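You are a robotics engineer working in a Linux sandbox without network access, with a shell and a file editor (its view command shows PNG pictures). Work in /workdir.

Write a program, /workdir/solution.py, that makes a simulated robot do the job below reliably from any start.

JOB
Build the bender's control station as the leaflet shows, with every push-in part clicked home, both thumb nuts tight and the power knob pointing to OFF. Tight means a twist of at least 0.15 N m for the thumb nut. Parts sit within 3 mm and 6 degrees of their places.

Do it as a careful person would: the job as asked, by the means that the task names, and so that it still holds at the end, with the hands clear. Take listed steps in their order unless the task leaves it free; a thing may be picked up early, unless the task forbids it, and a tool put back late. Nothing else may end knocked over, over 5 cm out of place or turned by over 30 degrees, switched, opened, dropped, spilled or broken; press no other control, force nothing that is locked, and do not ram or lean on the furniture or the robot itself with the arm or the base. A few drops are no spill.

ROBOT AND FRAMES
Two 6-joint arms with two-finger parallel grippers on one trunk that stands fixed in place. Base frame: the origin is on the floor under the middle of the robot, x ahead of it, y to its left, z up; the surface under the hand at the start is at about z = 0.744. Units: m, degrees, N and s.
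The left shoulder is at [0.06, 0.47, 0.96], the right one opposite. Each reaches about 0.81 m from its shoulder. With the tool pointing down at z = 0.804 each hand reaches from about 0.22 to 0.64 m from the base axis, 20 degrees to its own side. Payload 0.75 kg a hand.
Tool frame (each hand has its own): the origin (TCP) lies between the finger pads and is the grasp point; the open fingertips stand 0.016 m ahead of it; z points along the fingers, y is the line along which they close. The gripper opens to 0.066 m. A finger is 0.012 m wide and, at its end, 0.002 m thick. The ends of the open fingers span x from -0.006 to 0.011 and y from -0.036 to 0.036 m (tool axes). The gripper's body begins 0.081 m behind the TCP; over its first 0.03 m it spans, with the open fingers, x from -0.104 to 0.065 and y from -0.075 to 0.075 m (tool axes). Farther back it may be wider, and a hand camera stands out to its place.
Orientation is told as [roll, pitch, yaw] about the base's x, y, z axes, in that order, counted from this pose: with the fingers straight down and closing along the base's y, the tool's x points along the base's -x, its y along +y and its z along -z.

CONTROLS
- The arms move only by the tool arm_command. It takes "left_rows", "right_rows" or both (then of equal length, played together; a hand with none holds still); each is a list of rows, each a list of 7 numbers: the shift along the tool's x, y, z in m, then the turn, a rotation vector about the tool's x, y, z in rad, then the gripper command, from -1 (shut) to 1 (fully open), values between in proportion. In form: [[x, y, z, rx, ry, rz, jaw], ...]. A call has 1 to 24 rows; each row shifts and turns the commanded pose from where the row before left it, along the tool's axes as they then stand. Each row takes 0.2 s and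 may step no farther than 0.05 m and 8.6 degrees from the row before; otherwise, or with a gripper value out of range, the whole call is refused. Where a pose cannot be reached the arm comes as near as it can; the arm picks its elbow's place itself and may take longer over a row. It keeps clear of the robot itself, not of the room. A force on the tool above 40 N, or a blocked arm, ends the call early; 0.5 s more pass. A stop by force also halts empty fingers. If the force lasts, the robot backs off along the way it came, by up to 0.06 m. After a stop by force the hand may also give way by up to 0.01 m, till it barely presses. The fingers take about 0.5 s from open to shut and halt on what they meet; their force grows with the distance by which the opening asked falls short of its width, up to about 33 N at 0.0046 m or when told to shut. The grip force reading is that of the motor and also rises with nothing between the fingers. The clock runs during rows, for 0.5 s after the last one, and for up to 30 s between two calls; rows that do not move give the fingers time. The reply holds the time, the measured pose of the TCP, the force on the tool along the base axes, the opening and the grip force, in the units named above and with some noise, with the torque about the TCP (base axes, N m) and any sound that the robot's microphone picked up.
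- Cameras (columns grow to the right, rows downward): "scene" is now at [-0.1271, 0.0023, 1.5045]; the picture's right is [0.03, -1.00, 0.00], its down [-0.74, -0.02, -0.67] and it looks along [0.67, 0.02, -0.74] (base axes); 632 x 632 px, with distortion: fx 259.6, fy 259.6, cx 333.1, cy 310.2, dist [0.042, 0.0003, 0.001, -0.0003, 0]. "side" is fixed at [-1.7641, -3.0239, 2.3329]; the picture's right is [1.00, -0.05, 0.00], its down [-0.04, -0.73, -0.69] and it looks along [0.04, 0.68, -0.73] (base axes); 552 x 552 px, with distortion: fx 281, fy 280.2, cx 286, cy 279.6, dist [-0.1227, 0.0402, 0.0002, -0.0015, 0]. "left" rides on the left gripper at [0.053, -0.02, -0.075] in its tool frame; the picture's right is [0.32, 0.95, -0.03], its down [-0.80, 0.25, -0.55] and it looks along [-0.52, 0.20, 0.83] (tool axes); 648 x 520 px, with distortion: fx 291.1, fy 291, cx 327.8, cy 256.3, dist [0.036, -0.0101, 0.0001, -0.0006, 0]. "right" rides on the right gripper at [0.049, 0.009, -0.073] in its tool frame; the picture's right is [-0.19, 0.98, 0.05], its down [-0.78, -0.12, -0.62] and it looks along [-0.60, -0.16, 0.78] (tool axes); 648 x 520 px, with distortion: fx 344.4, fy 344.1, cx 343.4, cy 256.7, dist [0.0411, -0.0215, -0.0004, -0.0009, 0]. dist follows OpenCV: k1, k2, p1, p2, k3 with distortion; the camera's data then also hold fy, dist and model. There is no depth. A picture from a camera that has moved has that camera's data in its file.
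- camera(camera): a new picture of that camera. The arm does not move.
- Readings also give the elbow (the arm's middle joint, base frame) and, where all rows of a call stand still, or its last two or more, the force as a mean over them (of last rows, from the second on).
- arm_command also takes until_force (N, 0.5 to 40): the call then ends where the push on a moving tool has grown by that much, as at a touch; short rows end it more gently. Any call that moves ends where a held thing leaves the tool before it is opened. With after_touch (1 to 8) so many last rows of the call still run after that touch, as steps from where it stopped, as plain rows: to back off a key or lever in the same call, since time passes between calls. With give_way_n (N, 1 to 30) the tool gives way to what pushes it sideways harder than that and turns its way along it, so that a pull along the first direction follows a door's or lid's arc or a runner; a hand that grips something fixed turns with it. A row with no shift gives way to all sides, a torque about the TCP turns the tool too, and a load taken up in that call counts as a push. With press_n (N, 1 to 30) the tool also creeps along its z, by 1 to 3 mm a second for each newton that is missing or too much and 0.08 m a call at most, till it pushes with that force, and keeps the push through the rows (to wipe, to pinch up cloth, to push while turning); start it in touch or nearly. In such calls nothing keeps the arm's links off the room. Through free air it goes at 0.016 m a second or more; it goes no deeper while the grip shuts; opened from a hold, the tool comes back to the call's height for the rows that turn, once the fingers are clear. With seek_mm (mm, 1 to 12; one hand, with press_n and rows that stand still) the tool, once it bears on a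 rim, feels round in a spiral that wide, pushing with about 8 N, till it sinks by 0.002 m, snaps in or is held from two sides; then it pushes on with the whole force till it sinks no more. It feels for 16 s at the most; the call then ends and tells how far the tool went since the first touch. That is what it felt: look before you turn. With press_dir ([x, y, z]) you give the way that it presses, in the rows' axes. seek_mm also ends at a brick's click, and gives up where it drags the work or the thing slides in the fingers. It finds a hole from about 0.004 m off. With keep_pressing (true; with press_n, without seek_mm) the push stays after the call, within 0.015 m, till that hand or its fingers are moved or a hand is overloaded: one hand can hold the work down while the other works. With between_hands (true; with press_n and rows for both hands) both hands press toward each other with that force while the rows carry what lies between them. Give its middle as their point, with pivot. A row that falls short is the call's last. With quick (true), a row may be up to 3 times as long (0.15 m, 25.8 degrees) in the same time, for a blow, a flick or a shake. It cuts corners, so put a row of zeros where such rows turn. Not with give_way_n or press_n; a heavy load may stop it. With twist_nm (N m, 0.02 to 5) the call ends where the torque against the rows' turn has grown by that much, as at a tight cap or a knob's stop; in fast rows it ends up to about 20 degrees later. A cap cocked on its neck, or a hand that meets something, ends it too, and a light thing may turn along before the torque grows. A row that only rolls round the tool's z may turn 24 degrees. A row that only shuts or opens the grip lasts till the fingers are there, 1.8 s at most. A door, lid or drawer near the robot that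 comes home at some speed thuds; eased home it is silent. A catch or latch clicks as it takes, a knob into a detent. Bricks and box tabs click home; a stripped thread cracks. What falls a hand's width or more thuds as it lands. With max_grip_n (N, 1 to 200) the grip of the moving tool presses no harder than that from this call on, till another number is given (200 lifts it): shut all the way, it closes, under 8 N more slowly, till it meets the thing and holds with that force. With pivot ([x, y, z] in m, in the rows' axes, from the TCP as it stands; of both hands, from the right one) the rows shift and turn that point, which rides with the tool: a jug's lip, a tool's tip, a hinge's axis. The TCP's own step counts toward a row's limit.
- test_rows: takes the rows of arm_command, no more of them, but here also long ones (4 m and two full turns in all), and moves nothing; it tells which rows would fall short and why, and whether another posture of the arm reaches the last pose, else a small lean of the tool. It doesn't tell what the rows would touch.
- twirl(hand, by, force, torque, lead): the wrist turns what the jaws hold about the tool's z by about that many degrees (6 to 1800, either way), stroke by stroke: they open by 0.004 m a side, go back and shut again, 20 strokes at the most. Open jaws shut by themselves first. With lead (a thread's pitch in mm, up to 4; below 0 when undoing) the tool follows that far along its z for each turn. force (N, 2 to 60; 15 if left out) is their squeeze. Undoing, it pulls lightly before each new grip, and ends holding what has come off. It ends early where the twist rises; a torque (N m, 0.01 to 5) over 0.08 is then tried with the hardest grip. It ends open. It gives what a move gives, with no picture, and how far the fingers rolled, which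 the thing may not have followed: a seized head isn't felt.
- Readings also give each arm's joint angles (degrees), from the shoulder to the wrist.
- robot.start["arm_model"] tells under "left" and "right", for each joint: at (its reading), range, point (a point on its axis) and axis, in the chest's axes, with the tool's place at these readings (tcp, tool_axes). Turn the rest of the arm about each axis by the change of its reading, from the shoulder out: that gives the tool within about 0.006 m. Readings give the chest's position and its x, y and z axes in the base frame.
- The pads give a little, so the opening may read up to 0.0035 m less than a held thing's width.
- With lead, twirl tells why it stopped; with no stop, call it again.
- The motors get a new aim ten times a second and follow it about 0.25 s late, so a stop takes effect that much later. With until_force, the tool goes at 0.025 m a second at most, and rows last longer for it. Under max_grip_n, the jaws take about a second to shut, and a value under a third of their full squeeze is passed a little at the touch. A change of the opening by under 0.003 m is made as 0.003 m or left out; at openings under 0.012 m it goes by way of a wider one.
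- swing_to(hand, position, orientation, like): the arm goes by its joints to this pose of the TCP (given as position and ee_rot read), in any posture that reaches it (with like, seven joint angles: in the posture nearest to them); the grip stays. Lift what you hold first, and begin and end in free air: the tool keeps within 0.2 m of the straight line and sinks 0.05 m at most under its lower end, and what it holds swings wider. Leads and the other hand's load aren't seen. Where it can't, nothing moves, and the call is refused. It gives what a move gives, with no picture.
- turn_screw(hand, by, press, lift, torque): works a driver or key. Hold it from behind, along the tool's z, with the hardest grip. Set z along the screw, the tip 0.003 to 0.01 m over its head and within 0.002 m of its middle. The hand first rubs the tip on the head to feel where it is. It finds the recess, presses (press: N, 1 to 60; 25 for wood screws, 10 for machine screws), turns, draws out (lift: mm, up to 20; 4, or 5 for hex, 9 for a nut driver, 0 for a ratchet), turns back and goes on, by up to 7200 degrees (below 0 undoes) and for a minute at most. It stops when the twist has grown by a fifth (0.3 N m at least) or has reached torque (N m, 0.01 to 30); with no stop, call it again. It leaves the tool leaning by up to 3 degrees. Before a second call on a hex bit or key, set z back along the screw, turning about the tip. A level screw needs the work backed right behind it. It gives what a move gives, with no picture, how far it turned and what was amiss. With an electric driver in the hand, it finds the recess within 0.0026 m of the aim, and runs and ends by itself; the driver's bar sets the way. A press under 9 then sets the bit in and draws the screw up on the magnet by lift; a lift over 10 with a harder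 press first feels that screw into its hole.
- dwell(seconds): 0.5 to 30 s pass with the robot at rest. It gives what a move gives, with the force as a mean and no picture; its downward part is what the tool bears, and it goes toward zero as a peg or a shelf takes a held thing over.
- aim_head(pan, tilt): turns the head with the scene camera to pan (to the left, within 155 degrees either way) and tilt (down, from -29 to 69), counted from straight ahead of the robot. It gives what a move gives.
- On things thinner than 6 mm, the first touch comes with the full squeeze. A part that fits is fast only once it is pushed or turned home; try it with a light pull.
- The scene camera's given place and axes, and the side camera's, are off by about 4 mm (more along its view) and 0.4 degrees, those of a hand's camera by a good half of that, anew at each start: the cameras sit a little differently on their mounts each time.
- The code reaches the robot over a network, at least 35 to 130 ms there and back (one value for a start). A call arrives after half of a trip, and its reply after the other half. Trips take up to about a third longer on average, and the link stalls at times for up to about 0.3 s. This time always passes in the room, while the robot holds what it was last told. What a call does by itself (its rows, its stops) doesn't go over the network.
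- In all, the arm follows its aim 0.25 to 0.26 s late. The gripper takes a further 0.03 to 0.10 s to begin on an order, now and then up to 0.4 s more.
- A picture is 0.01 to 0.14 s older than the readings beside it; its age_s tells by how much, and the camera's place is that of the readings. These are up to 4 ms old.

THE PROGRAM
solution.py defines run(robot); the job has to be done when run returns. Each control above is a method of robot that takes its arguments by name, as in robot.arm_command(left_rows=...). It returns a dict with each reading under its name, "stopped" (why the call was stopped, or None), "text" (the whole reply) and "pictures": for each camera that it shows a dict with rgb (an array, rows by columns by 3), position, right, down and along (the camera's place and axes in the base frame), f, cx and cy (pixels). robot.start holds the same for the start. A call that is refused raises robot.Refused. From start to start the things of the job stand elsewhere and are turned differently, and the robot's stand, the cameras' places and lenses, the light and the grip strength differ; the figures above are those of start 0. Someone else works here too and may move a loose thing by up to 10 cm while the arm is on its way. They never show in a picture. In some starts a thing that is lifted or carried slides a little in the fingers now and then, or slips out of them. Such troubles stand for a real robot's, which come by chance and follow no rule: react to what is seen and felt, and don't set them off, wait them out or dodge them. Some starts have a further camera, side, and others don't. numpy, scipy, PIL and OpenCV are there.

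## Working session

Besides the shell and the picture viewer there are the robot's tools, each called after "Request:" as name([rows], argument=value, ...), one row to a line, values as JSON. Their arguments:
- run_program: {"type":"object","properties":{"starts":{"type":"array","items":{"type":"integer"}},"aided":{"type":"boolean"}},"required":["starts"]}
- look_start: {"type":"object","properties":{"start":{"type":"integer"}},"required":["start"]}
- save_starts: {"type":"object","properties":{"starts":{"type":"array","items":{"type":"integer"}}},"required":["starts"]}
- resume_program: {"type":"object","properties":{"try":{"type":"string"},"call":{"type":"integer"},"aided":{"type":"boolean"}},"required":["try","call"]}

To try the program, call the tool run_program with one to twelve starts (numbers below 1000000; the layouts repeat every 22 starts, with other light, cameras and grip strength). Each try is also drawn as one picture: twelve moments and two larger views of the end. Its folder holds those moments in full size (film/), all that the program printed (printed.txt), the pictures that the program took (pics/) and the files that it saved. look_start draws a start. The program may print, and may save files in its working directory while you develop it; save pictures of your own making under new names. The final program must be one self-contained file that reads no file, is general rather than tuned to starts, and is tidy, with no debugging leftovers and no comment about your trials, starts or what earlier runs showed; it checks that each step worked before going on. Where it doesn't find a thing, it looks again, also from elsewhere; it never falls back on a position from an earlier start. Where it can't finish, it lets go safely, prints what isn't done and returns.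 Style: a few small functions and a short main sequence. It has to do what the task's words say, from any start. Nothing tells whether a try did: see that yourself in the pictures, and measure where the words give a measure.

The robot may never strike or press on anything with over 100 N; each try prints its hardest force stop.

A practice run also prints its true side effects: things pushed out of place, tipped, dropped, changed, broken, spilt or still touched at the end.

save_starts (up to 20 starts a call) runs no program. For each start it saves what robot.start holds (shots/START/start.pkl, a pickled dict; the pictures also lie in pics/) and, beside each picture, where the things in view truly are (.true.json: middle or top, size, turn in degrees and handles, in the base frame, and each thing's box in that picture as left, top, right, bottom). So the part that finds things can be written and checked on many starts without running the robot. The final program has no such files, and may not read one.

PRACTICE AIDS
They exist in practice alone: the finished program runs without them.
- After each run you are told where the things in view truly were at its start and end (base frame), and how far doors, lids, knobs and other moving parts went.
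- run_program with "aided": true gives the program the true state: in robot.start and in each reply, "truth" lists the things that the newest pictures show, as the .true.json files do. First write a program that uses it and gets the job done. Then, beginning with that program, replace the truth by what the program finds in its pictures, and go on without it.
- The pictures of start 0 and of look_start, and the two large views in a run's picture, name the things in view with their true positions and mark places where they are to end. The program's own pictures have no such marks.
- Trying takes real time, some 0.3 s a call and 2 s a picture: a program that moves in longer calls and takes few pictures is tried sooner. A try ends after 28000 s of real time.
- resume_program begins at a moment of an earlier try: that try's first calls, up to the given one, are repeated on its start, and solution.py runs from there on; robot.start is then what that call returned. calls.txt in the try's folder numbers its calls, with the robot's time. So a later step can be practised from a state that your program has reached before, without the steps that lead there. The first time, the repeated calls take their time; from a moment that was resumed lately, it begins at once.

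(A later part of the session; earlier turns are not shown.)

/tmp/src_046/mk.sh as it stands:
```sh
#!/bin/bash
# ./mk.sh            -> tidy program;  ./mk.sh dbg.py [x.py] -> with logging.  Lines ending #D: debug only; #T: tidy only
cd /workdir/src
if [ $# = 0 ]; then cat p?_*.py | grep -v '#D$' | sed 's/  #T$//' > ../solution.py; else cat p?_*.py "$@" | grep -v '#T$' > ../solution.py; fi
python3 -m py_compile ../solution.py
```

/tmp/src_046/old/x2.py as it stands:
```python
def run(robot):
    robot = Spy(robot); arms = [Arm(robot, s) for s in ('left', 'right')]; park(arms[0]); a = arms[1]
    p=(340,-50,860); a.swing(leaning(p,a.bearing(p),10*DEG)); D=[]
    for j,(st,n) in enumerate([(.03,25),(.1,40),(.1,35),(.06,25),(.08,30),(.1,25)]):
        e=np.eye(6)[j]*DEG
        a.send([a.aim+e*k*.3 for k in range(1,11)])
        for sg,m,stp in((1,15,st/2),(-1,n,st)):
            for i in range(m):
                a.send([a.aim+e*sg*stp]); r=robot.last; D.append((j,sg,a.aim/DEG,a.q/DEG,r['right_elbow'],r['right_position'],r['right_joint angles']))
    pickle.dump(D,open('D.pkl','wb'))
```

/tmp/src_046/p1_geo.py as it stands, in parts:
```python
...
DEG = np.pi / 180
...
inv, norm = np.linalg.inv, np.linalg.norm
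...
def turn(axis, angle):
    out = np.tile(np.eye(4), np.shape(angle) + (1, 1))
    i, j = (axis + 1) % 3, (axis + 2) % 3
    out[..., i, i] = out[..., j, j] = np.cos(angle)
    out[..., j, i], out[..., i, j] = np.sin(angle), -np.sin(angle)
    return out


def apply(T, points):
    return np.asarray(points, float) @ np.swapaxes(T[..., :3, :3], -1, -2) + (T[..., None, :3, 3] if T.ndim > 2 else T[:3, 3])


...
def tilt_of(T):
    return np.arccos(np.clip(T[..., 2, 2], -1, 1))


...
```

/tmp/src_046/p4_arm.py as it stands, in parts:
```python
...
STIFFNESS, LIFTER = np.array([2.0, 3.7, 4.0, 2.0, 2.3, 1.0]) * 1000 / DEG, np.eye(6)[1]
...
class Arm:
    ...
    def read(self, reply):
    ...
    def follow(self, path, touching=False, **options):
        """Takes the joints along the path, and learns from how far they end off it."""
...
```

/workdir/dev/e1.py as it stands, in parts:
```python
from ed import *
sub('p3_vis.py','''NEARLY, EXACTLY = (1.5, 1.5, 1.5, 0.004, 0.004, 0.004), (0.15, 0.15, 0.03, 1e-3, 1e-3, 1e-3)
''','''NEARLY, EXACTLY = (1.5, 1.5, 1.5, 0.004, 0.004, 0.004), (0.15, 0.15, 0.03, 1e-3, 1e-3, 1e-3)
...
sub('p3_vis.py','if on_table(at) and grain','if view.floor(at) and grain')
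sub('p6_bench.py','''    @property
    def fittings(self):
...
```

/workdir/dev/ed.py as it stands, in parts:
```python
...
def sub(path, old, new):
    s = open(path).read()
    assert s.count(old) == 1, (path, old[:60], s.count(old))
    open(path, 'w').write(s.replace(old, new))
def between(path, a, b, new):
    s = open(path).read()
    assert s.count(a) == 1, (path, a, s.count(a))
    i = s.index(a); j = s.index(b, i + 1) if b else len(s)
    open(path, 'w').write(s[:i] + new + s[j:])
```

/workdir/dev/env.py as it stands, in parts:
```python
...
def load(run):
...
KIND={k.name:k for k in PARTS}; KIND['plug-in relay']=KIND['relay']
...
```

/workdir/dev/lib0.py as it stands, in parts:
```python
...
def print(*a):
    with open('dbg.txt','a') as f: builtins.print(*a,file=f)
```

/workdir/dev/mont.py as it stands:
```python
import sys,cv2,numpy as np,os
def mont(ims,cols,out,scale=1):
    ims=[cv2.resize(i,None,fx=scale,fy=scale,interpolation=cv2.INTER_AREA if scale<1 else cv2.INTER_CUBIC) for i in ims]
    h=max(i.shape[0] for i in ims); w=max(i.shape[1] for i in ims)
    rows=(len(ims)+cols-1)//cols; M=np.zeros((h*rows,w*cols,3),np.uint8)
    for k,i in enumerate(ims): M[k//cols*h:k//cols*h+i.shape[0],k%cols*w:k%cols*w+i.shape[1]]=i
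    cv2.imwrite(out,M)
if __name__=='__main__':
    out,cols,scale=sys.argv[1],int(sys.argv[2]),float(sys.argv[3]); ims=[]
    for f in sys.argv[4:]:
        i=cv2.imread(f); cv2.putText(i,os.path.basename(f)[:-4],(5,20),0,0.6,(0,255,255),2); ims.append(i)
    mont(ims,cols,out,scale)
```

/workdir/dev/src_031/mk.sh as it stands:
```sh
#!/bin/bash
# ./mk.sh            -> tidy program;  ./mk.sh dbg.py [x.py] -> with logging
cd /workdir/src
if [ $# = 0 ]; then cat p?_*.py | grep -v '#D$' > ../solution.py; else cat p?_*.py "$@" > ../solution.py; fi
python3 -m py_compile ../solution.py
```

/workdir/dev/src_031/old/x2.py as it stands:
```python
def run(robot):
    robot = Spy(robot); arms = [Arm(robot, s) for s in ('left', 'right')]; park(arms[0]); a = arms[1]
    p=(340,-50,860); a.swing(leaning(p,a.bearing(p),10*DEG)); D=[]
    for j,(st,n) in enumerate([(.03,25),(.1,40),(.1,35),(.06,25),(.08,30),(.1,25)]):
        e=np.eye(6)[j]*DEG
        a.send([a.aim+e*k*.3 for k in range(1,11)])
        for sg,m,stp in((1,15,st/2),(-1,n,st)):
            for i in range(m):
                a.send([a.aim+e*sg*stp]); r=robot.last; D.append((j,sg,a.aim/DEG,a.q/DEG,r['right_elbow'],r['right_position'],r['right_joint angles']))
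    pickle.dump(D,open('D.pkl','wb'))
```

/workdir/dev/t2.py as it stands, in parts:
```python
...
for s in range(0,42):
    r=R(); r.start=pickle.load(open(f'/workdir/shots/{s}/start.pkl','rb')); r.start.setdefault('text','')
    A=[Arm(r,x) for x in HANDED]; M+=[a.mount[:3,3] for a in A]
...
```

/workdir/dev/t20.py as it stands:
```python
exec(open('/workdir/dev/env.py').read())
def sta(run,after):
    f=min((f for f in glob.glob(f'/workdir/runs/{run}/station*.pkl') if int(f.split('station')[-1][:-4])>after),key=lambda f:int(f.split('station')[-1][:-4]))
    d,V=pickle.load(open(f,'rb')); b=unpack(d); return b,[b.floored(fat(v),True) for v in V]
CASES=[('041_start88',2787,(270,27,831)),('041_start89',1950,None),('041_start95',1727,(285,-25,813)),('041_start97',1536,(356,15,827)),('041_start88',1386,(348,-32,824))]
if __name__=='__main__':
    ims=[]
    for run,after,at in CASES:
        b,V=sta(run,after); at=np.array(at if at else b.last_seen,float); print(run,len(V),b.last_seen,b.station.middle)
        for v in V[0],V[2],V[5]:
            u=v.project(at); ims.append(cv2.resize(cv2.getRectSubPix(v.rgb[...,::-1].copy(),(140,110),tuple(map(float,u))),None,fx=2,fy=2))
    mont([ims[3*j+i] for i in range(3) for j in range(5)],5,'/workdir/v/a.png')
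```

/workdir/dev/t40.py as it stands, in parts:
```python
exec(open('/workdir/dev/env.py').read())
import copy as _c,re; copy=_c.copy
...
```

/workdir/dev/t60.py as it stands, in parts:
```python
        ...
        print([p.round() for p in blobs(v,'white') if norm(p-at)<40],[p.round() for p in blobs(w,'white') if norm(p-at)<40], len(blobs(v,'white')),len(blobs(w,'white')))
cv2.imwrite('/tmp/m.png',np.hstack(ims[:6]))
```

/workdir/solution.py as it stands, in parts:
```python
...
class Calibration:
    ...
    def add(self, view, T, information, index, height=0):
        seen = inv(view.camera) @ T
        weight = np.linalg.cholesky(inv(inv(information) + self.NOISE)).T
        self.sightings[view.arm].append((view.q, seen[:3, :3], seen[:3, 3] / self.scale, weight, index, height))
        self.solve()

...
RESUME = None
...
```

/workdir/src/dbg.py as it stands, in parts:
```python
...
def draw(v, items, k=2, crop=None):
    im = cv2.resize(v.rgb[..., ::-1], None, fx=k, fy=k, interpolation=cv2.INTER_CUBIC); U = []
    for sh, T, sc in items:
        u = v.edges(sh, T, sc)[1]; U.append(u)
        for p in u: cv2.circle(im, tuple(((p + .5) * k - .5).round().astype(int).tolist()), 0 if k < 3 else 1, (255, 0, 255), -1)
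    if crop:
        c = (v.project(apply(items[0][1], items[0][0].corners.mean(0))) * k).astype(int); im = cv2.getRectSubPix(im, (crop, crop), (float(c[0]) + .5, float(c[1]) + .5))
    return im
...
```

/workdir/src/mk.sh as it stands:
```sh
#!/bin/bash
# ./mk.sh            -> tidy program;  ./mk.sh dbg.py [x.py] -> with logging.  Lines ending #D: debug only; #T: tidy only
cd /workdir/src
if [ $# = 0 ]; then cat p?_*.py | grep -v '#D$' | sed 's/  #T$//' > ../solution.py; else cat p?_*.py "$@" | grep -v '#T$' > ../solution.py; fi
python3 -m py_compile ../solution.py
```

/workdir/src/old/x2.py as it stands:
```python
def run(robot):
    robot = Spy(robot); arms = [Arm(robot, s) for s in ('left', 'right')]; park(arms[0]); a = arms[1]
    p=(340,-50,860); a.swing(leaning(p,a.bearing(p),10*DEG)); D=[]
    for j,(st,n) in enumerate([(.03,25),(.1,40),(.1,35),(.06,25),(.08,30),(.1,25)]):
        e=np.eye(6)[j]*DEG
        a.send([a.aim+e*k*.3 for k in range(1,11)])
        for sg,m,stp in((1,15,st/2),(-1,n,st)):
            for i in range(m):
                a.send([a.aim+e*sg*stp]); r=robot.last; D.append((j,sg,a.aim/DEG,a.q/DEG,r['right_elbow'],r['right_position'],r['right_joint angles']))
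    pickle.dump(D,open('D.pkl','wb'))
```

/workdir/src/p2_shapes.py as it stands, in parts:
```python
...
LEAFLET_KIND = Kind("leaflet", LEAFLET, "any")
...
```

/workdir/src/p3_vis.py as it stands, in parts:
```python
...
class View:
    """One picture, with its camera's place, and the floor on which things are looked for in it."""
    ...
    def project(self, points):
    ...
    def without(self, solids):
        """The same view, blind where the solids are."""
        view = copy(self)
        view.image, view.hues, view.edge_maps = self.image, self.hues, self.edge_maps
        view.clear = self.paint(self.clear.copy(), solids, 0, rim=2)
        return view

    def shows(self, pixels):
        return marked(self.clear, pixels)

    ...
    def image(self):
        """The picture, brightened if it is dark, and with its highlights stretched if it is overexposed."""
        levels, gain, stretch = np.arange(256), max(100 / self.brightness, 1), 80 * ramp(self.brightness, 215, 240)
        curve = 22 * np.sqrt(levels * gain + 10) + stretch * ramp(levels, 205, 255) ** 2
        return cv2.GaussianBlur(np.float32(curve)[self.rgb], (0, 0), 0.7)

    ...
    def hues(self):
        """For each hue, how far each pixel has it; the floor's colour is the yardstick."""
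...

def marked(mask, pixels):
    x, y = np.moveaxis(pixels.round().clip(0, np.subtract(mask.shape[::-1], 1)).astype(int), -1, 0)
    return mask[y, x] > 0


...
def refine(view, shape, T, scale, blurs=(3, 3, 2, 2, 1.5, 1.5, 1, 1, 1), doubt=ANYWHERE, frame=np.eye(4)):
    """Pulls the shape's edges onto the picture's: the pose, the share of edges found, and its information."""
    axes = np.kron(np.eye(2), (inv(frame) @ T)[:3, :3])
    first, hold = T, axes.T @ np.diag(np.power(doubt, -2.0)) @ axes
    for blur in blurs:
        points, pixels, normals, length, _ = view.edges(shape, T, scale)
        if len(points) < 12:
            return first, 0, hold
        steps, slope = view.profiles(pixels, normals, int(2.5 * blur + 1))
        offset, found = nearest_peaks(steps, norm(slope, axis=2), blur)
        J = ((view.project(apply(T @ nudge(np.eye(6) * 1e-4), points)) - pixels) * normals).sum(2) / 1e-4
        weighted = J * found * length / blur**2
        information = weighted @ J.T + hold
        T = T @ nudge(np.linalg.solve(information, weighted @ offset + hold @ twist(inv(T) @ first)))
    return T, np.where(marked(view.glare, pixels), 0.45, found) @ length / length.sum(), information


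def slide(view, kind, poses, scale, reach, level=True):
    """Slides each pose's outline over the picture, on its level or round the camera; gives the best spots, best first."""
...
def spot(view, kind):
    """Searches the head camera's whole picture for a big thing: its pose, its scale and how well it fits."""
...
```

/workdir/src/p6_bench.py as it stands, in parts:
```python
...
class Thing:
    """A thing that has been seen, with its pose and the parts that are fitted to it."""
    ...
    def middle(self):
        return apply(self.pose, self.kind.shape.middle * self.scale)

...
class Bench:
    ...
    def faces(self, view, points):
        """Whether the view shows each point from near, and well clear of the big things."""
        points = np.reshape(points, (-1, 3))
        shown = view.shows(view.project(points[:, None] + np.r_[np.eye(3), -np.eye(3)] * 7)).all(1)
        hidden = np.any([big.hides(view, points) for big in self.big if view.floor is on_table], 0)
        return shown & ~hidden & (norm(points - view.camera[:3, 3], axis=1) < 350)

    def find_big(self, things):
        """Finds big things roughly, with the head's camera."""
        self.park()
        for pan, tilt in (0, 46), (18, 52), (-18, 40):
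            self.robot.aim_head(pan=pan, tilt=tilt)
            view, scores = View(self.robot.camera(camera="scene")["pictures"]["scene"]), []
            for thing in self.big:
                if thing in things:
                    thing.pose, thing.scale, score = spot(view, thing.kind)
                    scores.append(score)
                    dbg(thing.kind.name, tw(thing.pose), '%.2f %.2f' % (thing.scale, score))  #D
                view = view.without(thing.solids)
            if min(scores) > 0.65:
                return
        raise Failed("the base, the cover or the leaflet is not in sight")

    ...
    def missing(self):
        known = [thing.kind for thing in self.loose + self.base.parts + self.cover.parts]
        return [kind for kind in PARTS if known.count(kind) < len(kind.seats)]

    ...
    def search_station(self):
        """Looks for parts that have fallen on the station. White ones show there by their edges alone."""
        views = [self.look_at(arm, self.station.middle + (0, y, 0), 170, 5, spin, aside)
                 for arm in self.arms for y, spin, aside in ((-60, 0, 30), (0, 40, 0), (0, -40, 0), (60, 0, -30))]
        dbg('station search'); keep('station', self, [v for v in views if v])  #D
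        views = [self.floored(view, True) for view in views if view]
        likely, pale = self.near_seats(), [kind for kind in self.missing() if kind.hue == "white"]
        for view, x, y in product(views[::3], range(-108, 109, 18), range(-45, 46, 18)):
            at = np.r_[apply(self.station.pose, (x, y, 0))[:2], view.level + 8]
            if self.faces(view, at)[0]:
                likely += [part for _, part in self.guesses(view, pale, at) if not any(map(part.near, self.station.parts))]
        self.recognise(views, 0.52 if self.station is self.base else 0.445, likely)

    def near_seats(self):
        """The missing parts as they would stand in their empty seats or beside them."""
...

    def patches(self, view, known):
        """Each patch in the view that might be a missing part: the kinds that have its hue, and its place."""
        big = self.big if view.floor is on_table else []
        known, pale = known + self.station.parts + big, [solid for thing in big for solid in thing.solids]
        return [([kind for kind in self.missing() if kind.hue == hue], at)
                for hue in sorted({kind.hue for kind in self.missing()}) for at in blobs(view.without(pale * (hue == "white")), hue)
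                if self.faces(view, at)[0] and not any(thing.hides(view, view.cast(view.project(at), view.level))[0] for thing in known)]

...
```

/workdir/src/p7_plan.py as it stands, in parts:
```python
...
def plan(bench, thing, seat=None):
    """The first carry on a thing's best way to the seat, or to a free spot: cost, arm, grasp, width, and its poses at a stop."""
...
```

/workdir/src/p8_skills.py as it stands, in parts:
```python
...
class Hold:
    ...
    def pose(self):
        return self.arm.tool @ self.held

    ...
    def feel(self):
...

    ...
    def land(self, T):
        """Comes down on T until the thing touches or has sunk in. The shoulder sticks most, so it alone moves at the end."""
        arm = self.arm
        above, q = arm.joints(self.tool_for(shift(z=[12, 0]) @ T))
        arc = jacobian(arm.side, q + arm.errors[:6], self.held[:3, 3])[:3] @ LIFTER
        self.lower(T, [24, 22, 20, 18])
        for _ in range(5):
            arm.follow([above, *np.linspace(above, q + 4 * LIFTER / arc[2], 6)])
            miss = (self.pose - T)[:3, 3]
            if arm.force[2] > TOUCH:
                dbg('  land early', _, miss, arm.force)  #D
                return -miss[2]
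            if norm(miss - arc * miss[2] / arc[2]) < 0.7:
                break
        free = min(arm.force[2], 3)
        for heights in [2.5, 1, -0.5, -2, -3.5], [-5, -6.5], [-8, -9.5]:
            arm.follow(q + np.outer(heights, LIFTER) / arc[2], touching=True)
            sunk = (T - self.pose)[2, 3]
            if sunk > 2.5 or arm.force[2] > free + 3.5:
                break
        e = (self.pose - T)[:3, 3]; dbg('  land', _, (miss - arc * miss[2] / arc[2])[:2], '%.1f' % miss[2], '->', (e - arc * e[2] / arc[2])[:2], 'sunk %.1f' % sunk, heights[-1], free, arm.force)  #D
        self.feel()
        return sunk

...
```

View /tmp/n.png

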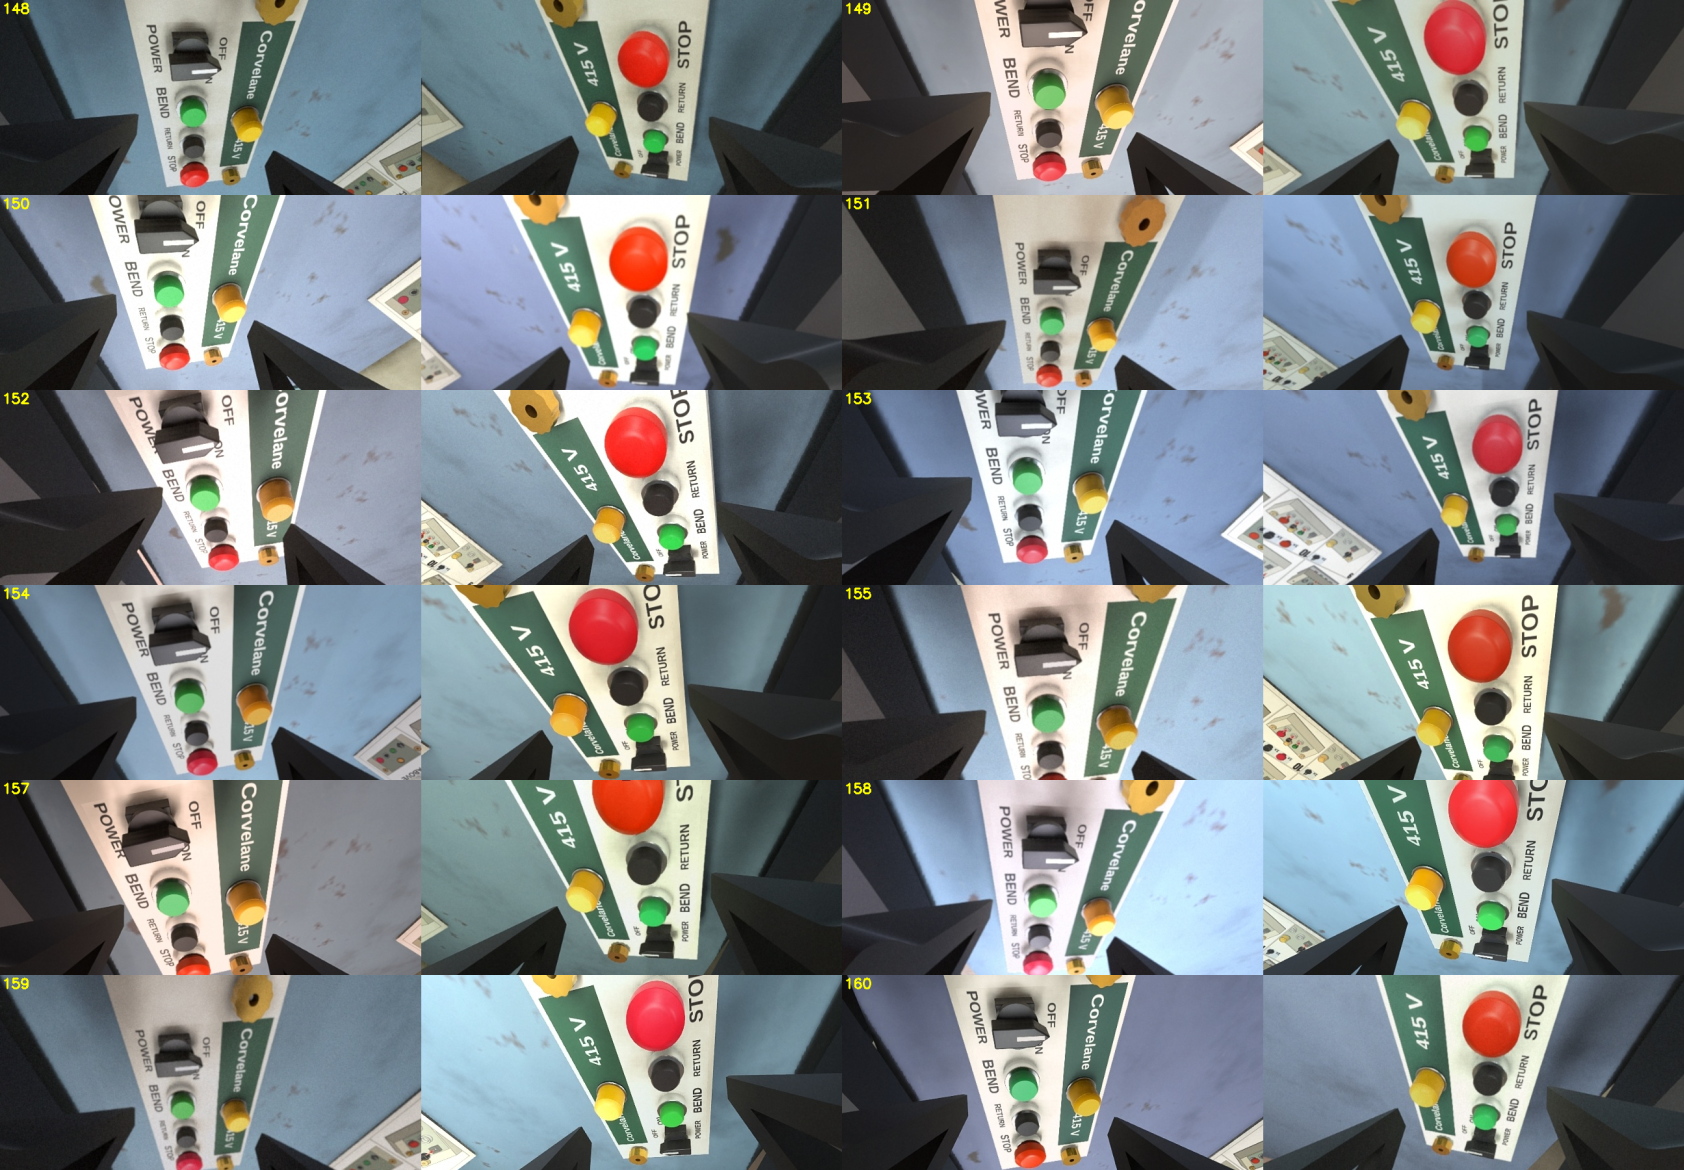

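```bash
cd /workdir; ls shots | wc -l; ls shots | sort -n | tr '\n' ' ' | cut -c1-600; ls runs/057_start148/pics | head -5; ls runs/057_start148/pics | wc -l; ls dev | tr '\n' ' '
```

```text
134
0 1 2 3 4 5 6 7 8 9 10 11 12 13 14 15 16 17 18 19 20 21 22 23 24 25 26 27 28 29 30 31 32 33 34 35 36 37 38 39 40 41 112 134 156 178 200 222 244 266 288 310 332 354 900 901 902 903 904 905 906 907 908 909 910 911 912 913 914 915 916 917 918 919 920 921 922 923 924 925 926 927 928 929 930 931 932 933 934 935 936 937 938 939 940 941 942 943 944 945 946 947 948 949 950 951 952 953 954 955 956 957 958 959 960 961 962 963 964 965 966 967 968 969 970 971 972 973 974 975 976 977 978 979 
000_left.json
000_left.png
000_right.json
000_right.png
000_scene.json
478
ba.py e.py e1.py ed.py ends.py env.py fing.py kin.py leaf.py lib0.py models.py mont.py nuts.py pba.py pix.pkl plot.py press.py rng.sh shown.py shown2.py src_031 story.sh sum.sh t1.py t10.py t11.py t12.py t13.py t14.py t15.py t16.py t17.py t18.py t19.py t2.py t20.py t21.py t22.py t23.py t3.py t30.py t31.py t32.py t33.py t4.py t40.py t41.py t42.py t43.py t44.py t45.py t46.py t47.py t48.py t49.py t5.py t6.py t60.py t61.py t62.py t7.py t8.py t9.py trims.py truth.py vis.py 
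```

```bash
cd /workdir/dev; cat > t63.py <<'E'
exec(open('/workdir/dev/env.py').read())
import copy as _c; copy=_c.copy
ims=[]
for s in list(range(22))+[900,931]:
    st=pickle.load(open(f'/workdir/shots/{s}/start.pkl','rb')); v=View(st['pictures']['scene'])
    T,sc,score=spot(v,LEAFLET_KIND)
    y,x=np.mgrid[292:0:292j,-203:203:406j]
    P=apply(T@turn(X,58*DEG),np.stack([x,y,0*x],-1).reshape(-1,3)*sc)
    im=cv2.remap(v.rgb[...,::-1].copy(),np.float32(v.project(P).reshape(292,406,2)),None,cv2.INTER_CUBIC)
    cv2.putText(im,str(s),(360,20),0,.6,(0,0,255),2); ims.append(cv2.resize(im,(320,230),interpolation=cv2.INTER_AREA))
cv2.imwrite('/tmp/m.png',np.vstack([np.hstack(ims[i:i+6]) for i in range(0,24,6)]))
E
timeout 560 python3 t63.py
```

```text
(no output)
```

View /tmp/m.png

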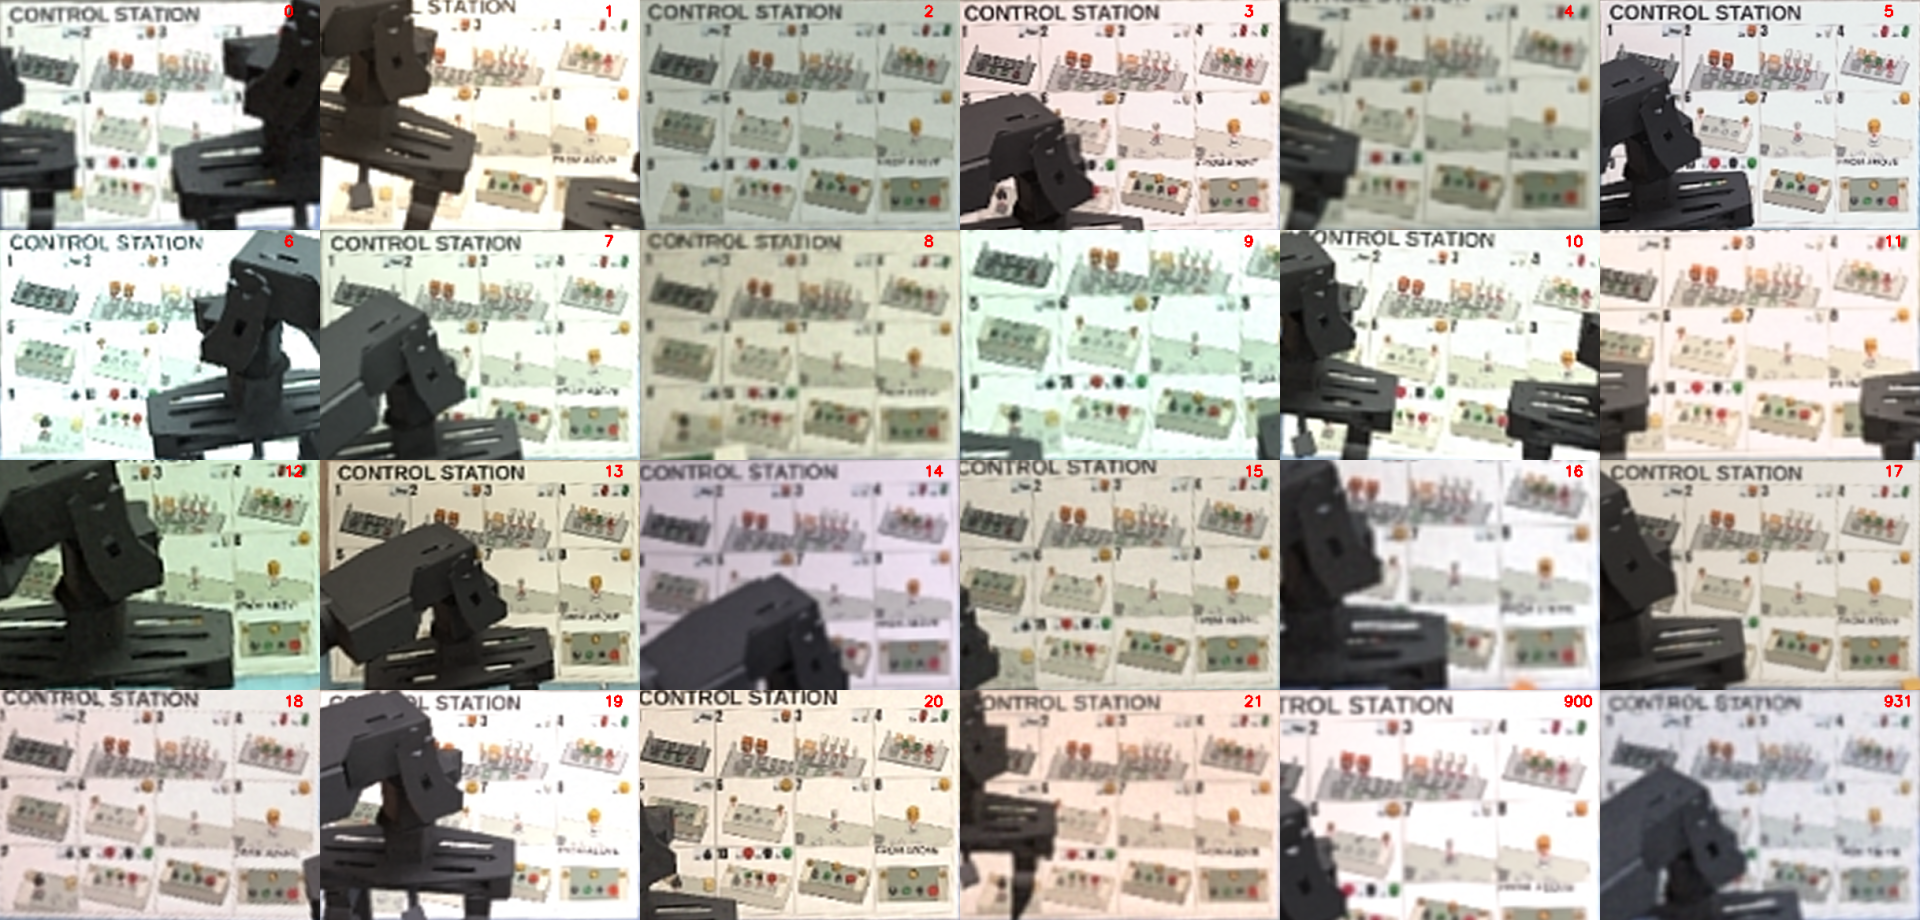

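```bash
cd /workdir/runs; grep -B4 -A9 "held thing left" 057_start148/dbg.txt | cut -c1-150; echo; grep -B3 -A6 "held thing left" 057_start153/dbg.txt | cut -c1-150; rm -rf */pics; cd ../src; ./mk.sh; cat > /workdir/dev/unused.py <<'E'
import ast,re,collections
s=open('/workdir/solution.py').read(); t=ast.parse(s)
loads=collections.Counter(); stores=set()
for n in ast.walk(t):
    if isinstance(n,ast.Name): (loads.update([n.id]) if isinstance(n.ctx,ast.Load) else stores.add(n.id))
    if isinstance(n,ast.Attribute): (loads.update([n.attr]) if isinstance(n.ctx,ast.Load) else stores.add(n.attr))
    if isinstance(n,(ast.FunctionDef,ast.ClassDef)): stores.add(n.name)
    if isinstance(n,ast.alias): stores.add(n.asname or n.name)
print('unused',[x for x in stores if not loads[x]])
for f in ast.walk(t):
    if isinstance(f,ast.FunctionDef):
        L={n.id for n in ast.walk(f) if isinstance(n,ast.Name) and isinstance(n.ctx,ast.Load)}
        S={n.id for n in ast.walk(f) if isinstance(n,ast.Name) and isinstance(n.ctx,ast.Store)}|{a.arg for a in f.args.args}
        if S-L-{'_','self'}: print(f.name,S-L)
        if f.end_lineno-f.lineno>21: print('long',f.name,f.end_lineno-f.lineno)
print(len(s.split('\n')),'lines; longest',sorted(map(len,s.split('\n')))[-8:]); print(re.findall(r'.*(?:dbg|Spy|open\(|pickle|truth|RESUME|#D|#T).*',s))
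E
python3 /workdir/dev/unused.py
```

```text
[511]  held fuse carrier 0.61 0.62  [-0.12  0.11  0.32] [ 2.68  0.05 -6.01 -0.    0.16  0.01] 25.3
[511]  check base 0.76 [-0.41 -0.14 -0.07 -0.03 -0.16  0.06]
[514]  watch 0.72 [ 0.22 -0.7  -0.54 -0.03  0.11 -0.06]
[514]  gauge [ 0.29 -0.61  0.  ] 2.18
[517]    >> stopped in row 4 (right hand): the held thing left the tool; the commanded pose is now the measured one
[523]   land 4 [ 0.93 -0.19] 10.8 -> [ 1.08 -0.13] sunk 2.5 -9.5 1.5 [ 0.4 -1.6  4.2]
[523] TROUBLE the fuse carrier is not where it was
[523] ===== fit fuse carrier (19, 31, 10) cpu 212
[556] search 8 views ['fuse carrier']
[582] station search
[582]   cand 0.63 fuse carrier [352.   6. 763.] tilt 83 8 True
[582]   cand 0.48 fuse carrier [305. -30. 753.] tilt 74 8 False
[582]   cand 0.44 fuse carrier [303. -27. 756.] tilt 118 8 False
[582]   cand 0.43 fuse carrier [305. -33. 745.] tilt 79 8 False

[977]  check thumb nut 0.85 [ 0.21 -1.12 -0.   -0.    0.    0.07]
[982]  grip [-0.34  0.28 -0.5  -0.05  0.03 -0.06] [-2.1  2.2  1.6]
[983]  gripped 22.6 of 23.2 [-1.24 -2.25 -0.09  0.73 -0.06  0.12] N 33.3
[984]    >> stopped in row 6 (left hand): the held thing left the tool; the commanded pose is now the measured one
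[984]  lifted thumb nut [ 0.  -0.6 -0.3]
[984] TROUBLE the thumb nut is not where it was
[984] ===== fit thumb nut (100, 32, 60) cpu 271
[1018] search 10 views ['thumb nut']
[1018]   cand 0.69 thumb nut [466. 271. 743.] tilt 90 5 True
[1018] LIFT thumb nut [466. 271. 743.] left lean 15 [ 27.  33. 108.   0.  25.  -8.]
unused ['_', '__init__']
long plan 26
1621 lines; longest [141, 141, 142, 142, 142, 143, 147, 150]
[]
```

```bash
cd /workdir/dev; cat t21.py; cd ../runs; for r in 053_*; do echo $r $(tail -1 $r/printed.txt | cut -c1-70) $(ls $r | grep '^station' | sed 's/station//;s/.pkl//' | sort -n | tr '\n' ' '); done; cat ../src/x2.py; grep -c "held thing left" 04[3-6]*/dbg.txt 05[247]*/dbg.txt | grep -v ':0'
```

```text
__name__='x'; exec(open('/workdir/dev/t20.py').read())
import copy as _c; copy=_c.copy
CASES=[('053_start132',1363,'cap in seat'),('053_start116',1900,'bulb 309,-29'),('046_start116',1608,'bulb 322,-71,820'),('046_start116',1700,'bulb 322,-71,820'),('046_start126',525,'fuse 349,4,763'),('046_start112',1600,'none'),('041_start88',2787,'knob 270,27,831'),('041_start89',2099,'blk 309,-30,829'),('041_start95',1727,'blk 285,-25,815'),('041_start97',1536,'lens 353,18,827'),('041_start88',1386,'bulb 348,-32,824'),('041_start91',1062,'nut 343,76,819'),('041_start91',1717,'stop 294,-71,828'),('041_start95',825,'g 294,-5,761'),('041_start95',1438,'bulb 348,72,810'),('041_start97',910,'g 305,0,771'),('041_start98',555,'relay 343,26,780'),('041_start93',683,'none'),('041_start90',414,'none'),('041_start88',493,'none')]
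keep=lambda *a:0
for run,after,tag in CASES[int(sys.argv[1])::2]:
    b,V=sta(run,after); L=[]; dbg=lambda *a:len(a)>2 and L.append(a); n=len(b.loose); t=time.time(); it=iter(V); b.look_at=lambda *a:next(it,None)
    b.search_station(); print(tag,'%.0fs'%(time.time()-t),*[(a[0][7:],a[1],a[2],a[3]) for a in L[:2]])
053_start116 Stopped, as no pilot bulb is to be found. Not done: pilot bulb, lamp l 452 1488 1675 1795 1898 2106 2204 2310
053_start126 The control station is built. 577
053_start129 The control station is built. 438 1769
053_start130 Stopped, as no red contact block is to be found. Not done: red contact 441 864 1058 1173 1318 1535 1676 1790
053_start131 Stopped, as no red contact block is to be found. Not done: red contact 880 1109 1281 1440 1681 1854 2020
053_start132 Stopped, as no green button cap is to be found. Not done: green button 604 1457 1662 1793 1947 2178 2350 2527
053_start133 The control station is built. 1544 2094
053_start135 The control station is built. 1267 1427 1820
# deliberate drops, to test the recovery
START = int(os.getcwd().split('start')[-1]) if 'start' in os.getcwd() else None
DROPS = []
def drop(hold, phase):
    key = (hold.thing.kind.name.split()[-1], phase)
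    for d in DROPS:
        if d[1] == phase and d[0] in hold.thing.kind.name:
            DROPS.remove(d); dbg('TEST DROP', hold.thing.kind.name, phase, hold.pose[:3, 3].round())
            hold.arm.grip(hold.width + 5); hold.arm.send([], rest=2); hold.arm.grip(0); return
_hover, _land, _lift, _run = hover, Hold.land, lift, run
def hover(hold, at):
    seat = _hover(hold, at); drop(hold, 'hover'); return seat
def land(hold, T):
    hold.lower(shift(3, 2) @ T, [12, 6, 3]) if any(d[1] == 'rim' and d[0] in hold.thing.kind.name for d in DROPS) else 0
    drop(hold, 'rim'); return _land(hold, T)
Hold.land = land
def lift(bench, thing, *a):
    hold = _lift(bench, thing, *a); drop(hold, 'lift')
    if any(d[1] == 'carry' and d[0] in hold.thing.kind.name for d in DROPS):
        bench.rise(hold.arm, 10); T = hold.arm.tool.copy(); T[:2, 3] += (bench.station.middle[:2] - T[:2, 3]) * RNG.uniform(0.3, 0.9)
        if slack(hold.arm.joints(T)) > 0: hold.arm.swing(T)
        drop(hold, 'carry')
    return hold
def run(robot):
    global RNG
    RNG = np.random.default_rng(int(abs(robot.start['pictures']['scene']['f']) * 1e4) + SEED)
    names = ['relay', 'fuse', 'green contact', 'red contact', 'nut', 'bulb', 'lens', 'knob', 'green button', 'black button', 'stop']
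    DROPS[:] = [(n, RNG.choice(['lift', 'carry', 'carry', 'hover', 'rim'])) for n in RNG.choice(names, 4, replace=False)]
    dbg('TEST PLAN', *['%s/%s' % d for d in DROPS]); _run(robot)
SEED = 2
043_start106/dbg.txt:1
043_start89/dbg.txt:2
045_start107/dbg.txt:1
045_start113/dbg.txt:1
045_start120/dbg.txt:1
046_start116/dbg.txt:2
046_start122/dbg.txt:2
052_start901/dbg.txt:1
054_start136/dbg.txt:1
054_start140/dbg.txt:1
057_start148/dbg.txt:1
057_start153/dbg.txt:1
```

```bash
cd /workdir/runs; for r in 053_start116 053_start130 053_start131; do grep "TEST DROP" $r/dbg.txt | tail -1; done; cd ../dev; cat > t64.py <<'E'
__name__='x'; exec(open('/workdir/dev/t20.py').read())
import copy as _c; copy=_c.copy
rows=[]
for run,after,at in [('053_start116',1900,(309,-29,820)),('053_start130',1100,None),('053_start131',1200,None)]:
    b,V=sta(run,after)
    if at is None:
        P=[p for v in V for k,p in b.patches(copy(v),b.loose)]; print(run,[k.name for k in b.missing()],np.round(P)); at=np.median(P,0) if P else b.station.middle
    rows.append(np.hstack([cv2.resize(cv2.getRectSubPix(v.rgb[...,::-1].copy(),(130,120),tuple(map(float,v.project(np.array(at,float))))),None,fx=1.6,fy=1.6) for v in V[:8]]))
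w=max(r.shape[1] for r in rows); cv2.imwrite('/tmp/m.png',np.vstack([np.pad(r,((0,0),(0,w-r.shape[1]),(0,0))) for r in rows]))
E
python3 t64.py
```

```text
[1416] TEST DROP pilot bulb rim [343. -32. 828.]
[808] TEST DROP red contact block carry [ 341. -106.  848.]
[822] TEST DROP red contact block carry [344.  -0. 846.]
053_start130 ['red contact block'] [[ 368. -128.  767.]
 [ 364. -146.  767.]
 [ 372. -133.  767.]
 [ 368. -152.  767.]
 [ 278. -120.  767.]
 [ 299. -104.  767.]
 [ 364. -133.  767.]]
053_start131 ['red contact block'] [[328.  -8. 759.]
 [331.  27. 759.]
 [290. -47. 759.]
 [325.  13. 759.]
 [303. -20. 759.]]
```

View /tmp/m.png

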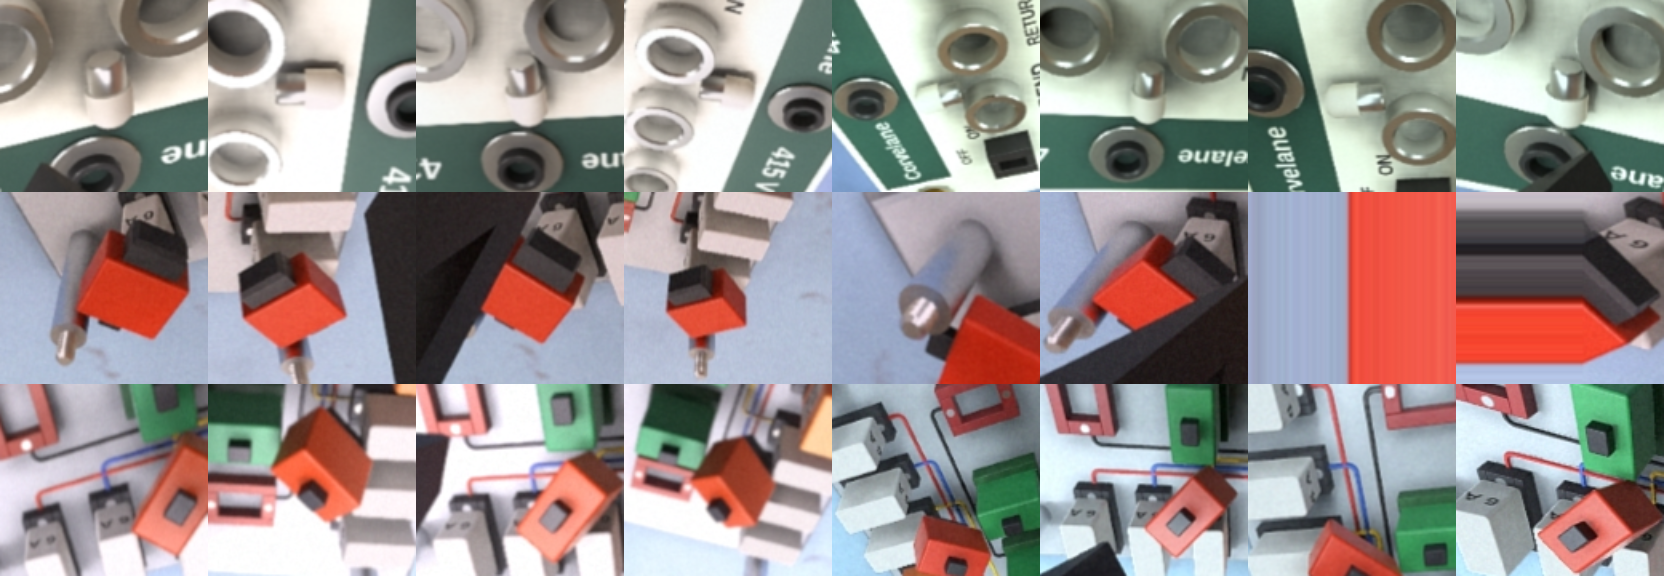

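```bash
cd /workdir/dev; cp -r ../src /workdir/dev/src_057; cat > e.py <<'E'
from ed import *
sub('p6_bench.py','''        likely, pale = self.near_seats(), [kind for kind in self.missing() if kind.hue == "white"]
''','''        pale = [kind for kind in self.missing() if kind.hue == "white"]
        likely = self.near_seats() + [part for kind in self.missing() if kind not in pale for part in self.wedged(views, kind)]
''')
sub('p6_bench.py','''    def patches(self, view, known):
''','''    def wedged(self, views, kind):
        """The part as it might be stuck at any angle, where the views agree that there is something of its hue."""
        station, views = self.station, [view.without([]) for view in views]
        cells = apply(station.pose, np.mgrid[-130:131:3, -70:71:3, 6:55:3].reshape(3, -1).T) + (0, 0, views[0].level - self.cal.table)
        votes = -8.0 * sum(norm(cells - part.middle, axis=1) < 22 for part in station.parts if part.kind.hue == kind.hue)
        for view in views:
            core, pixels = cv2.blur(view.hues[kind.hue] * view.clear, (15, 15)) > 0.8, view.project(cells)
            votes = votes + np.where(view.shows(pixels), marked(core, pixels), 0.5)
        at = np.median(cells[(votes > votes.max() - 0.6) & (norm(cells - cells[votes.argmax()], axis=1) < 25)], 0)
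        poses = pose(Rotation.random(2000, 0).as_matrix(), at) @ pose(at=-kind.shape.middle * station.scale)
        for view, count in zip([view for view in views if self.faces(view, at)[0]] * 4, (200, 50, 20, 8)):
            poses = slide(view, kind, poses, station.scale, 12, level=False)[:count]
        return [Thing(kind, T, station.scale) for T in poses[:8]]

    def patches(self, view, known):
''')
sub('p8_skills.py','''            arm.follow([above, *np.linspace(above, q + 4 * LIFTER / arc[2], 6)])
''','''            arm.follow([above, *np.linspace(above, q + 4 * LIFTER / arc[2], 6)])
            self.feel()
''')
E
python3 e.py; cat > t65.py <<'E'
__name__='x'; exec(open('/workdir/dev/t20.py').read())
import copy as _c; copy=_c.copy
keep=lambda *a:0; rows=[]
for run,after in [('053_start130',800),('053_start130',1100),('053_start131',800),('053_start131',1200)]:
    b,V=sta(run,after); L=[]; dbg=lambda *a:len(a)>2 and L.append(a); n=len(b.loose); t=time.time(); it=iter(V); b.look_at=lambda *a:next(it,None)
    b.search_station(); print(run,'%.0fs'%(time.time()-t),*[(a[0][7:],a[1],a[2],a[3],a[4]) for a in L[:2]])
    if len(b.loose)>n:
        p=b.loose[-1]; c,arm,g,w,_=plan(b,p); print('   plan',round(c,0),arm.side,round(w),'lean',round(180-tilt_of(p.pose@g)/DEG))
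        rows.append(np.hstack([draw(v,[(p.kind.shape,p.pose,p.scale)],1.5,190) for v in V[:8]]))
if rows: cv2.imwrite('/tmp/m.png',np.vstack(rows))
E
timeout 560 python3 t65.py
```

```text
053_start130 8s ('0.62', 'red contact block', array([ 346., -115.,  793.]), 'tilt 88', 5)
   plan 592.0 right 32 lean 0
053_start130 8s ('0.62', 'red contact block', array([ 347., -115.,  793.]), 'tilt 87', 5)
   plan 592.0 right 32 lean 0
053_start131 6s
053_start131 7s ('0.44', 'red contact block', array([298., -28., 757.]), 'tilt 17', 8)
```

```bash
cd /workdir/dev; cp /tmp/m.png /tmp/m0.png; cat > t66.py <<'E'
__name__='x'; exec(open('/workdir/dev/t20.py').read())
import copy as _c; copy=_c.copy
b,V=sta('053_start131',800); k=KIND['red contact block']
P=b.wedged(V,k); print([(p.middle.round(),round(tilt_of(p.pose)/DEG)) for p in P]); p=P[0]
r1=np.hstack([draw(v,[(p.kind.shape,p.pose,p.scale)],1.5,190) for v in V[:8]])
def h(v):
    w=copy(v); w.rgb=np.uint8(np.dstack([v.hues['red'],v.hues['amber'],v.hues['green']])*255); return draw(w,[(p.kind.shape,p.pose,p.scale)],1.5,190)
cv2.imwrite('/tmp/m.png',np.vstack([cv2.imread('/tmp/m0.png')[:190],r1,np.hstack([h(v) for v in V[:8]])]))
E
python3 t66.py
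```

```text
[(array([277., 174., 810.]), 75), (array([277., 173., 809.]), 109), (array([277., 174., 810.]), 16), (array([275., 174., 809.]), 65), (array([276., 173., 809.]), 80), (array([277., 173., 807.]), 64), (array([287., 166., 791.]), 120), (array([269., 170., 803.]), 25)]
```

View /tmp/m.png

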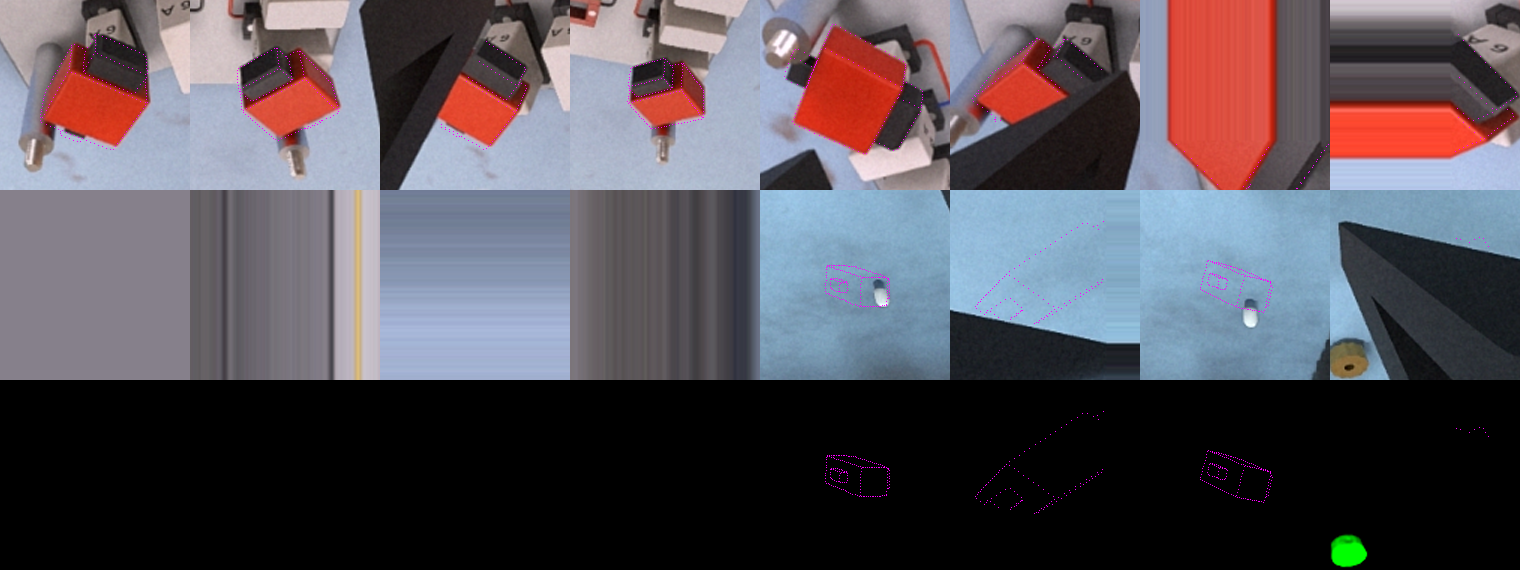

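```bash
cd /workdir/dev; cat > e.py <<'E'
from ed import *
between('p6_bench.py','    def wedged(','    def patches(','''    def wedged(self, views, kind):
        """The part as it might be stuck at any angle, where the views agree that there is something of its hue."""
        station = self.station
        cells = apply(station.pose, np.mgrid[-130:131:3, -70:71:3, 6:55:3].reshape(3, -1).T) + (0, 0, views[0].level - self.cal.table)
        votes = -8.0 * sum(norm(cells - part.middle, axis=1) < 22 for part in station.parts if part.kind.hue == kind.hue)
        for view in views:
            votes = votes + sample(cv2.blur(np.where(view.clear, view.hues[kind.hue], 0.2), (21, 21)), view.project(cells))
        at = cells[votes.argmax()]
        poses = pose(Rotation.random(2000, 0).as_matrix(), at) @ pose(at=-kind.shape.middle * station.scale)
        for view, count in zip([view for view in views if self.faces(view, at)[0]] * 4, (200, 50, 20, 8)):
            poses = slide(view, kind, poses, station.scale, 14, level=False)[:count]
        return [Thing(kind, T, station.scale) for T in poses[:8]]

''')
sub('p3_vis.py','''def marked(mask, pixels):
    x, y = np.moveaxis(pixels.round().clip(0, np.subtract(mask.shape[::-1], 1)).astype(int), -1, 0)
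    return mask[y, x] > 0
''','''def sample(image, pixels):
    x, y = np.moveaxis(pixels.round().clip(0, np.subtract(image.shape[::-1], 1)).astype(int), -1, 0)
    return image[y, x]
''')
sub('p3_vis.py','return marked(self.clear, pixels)','return sample(self.clear, pixels) > 0')
sub('p3_vis.py','marked(view.glare, pixels)','sample(view.glare, pixels)')
E
python3 e.py; grep -n marked ../src/p?_*.py; timeout 560 python3 t65.py; python3 t66.py
```

```text
053_start130 8s ('0.62', 'red contact block', array([ 346., -115.,  793.]), 'tilt 88', 5)
   plan 592.0 right 32 lean 0
053_start130 8s ('0.62', 'red contact block', array([ 347., -115.,  793.]), 'tilt 87', 5)
   plan 592.0 right 32 lean 0
053_start131 8s ('0.64', 'red contact block', array([322.,  14., 780.]), 'tilt 17', 8)
   plan 572.0 left 25 lean 0
053_start131 9s ('0.68', 'red contact block', array([322.,  14., 780.]), 'tilt 17', 8) ('0.44', 'red contact block', array([298., -28., 757.]), 'tilt 17', 8)
   plan 571.0 left 25 lean 0
[(array([323.,  11., 777.]), 16), (array([323.,  13., 778.]), 21), (array([322.,  13., 777.]), 15), (array([323.,  13., 779.]), 24), (array([323.,  12., 777.]), 13), (array([324.,   9., 775.]), 7), (array([323.,  10., 776.]), 155), (array([323.,  10., 776.]), 155)]
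```

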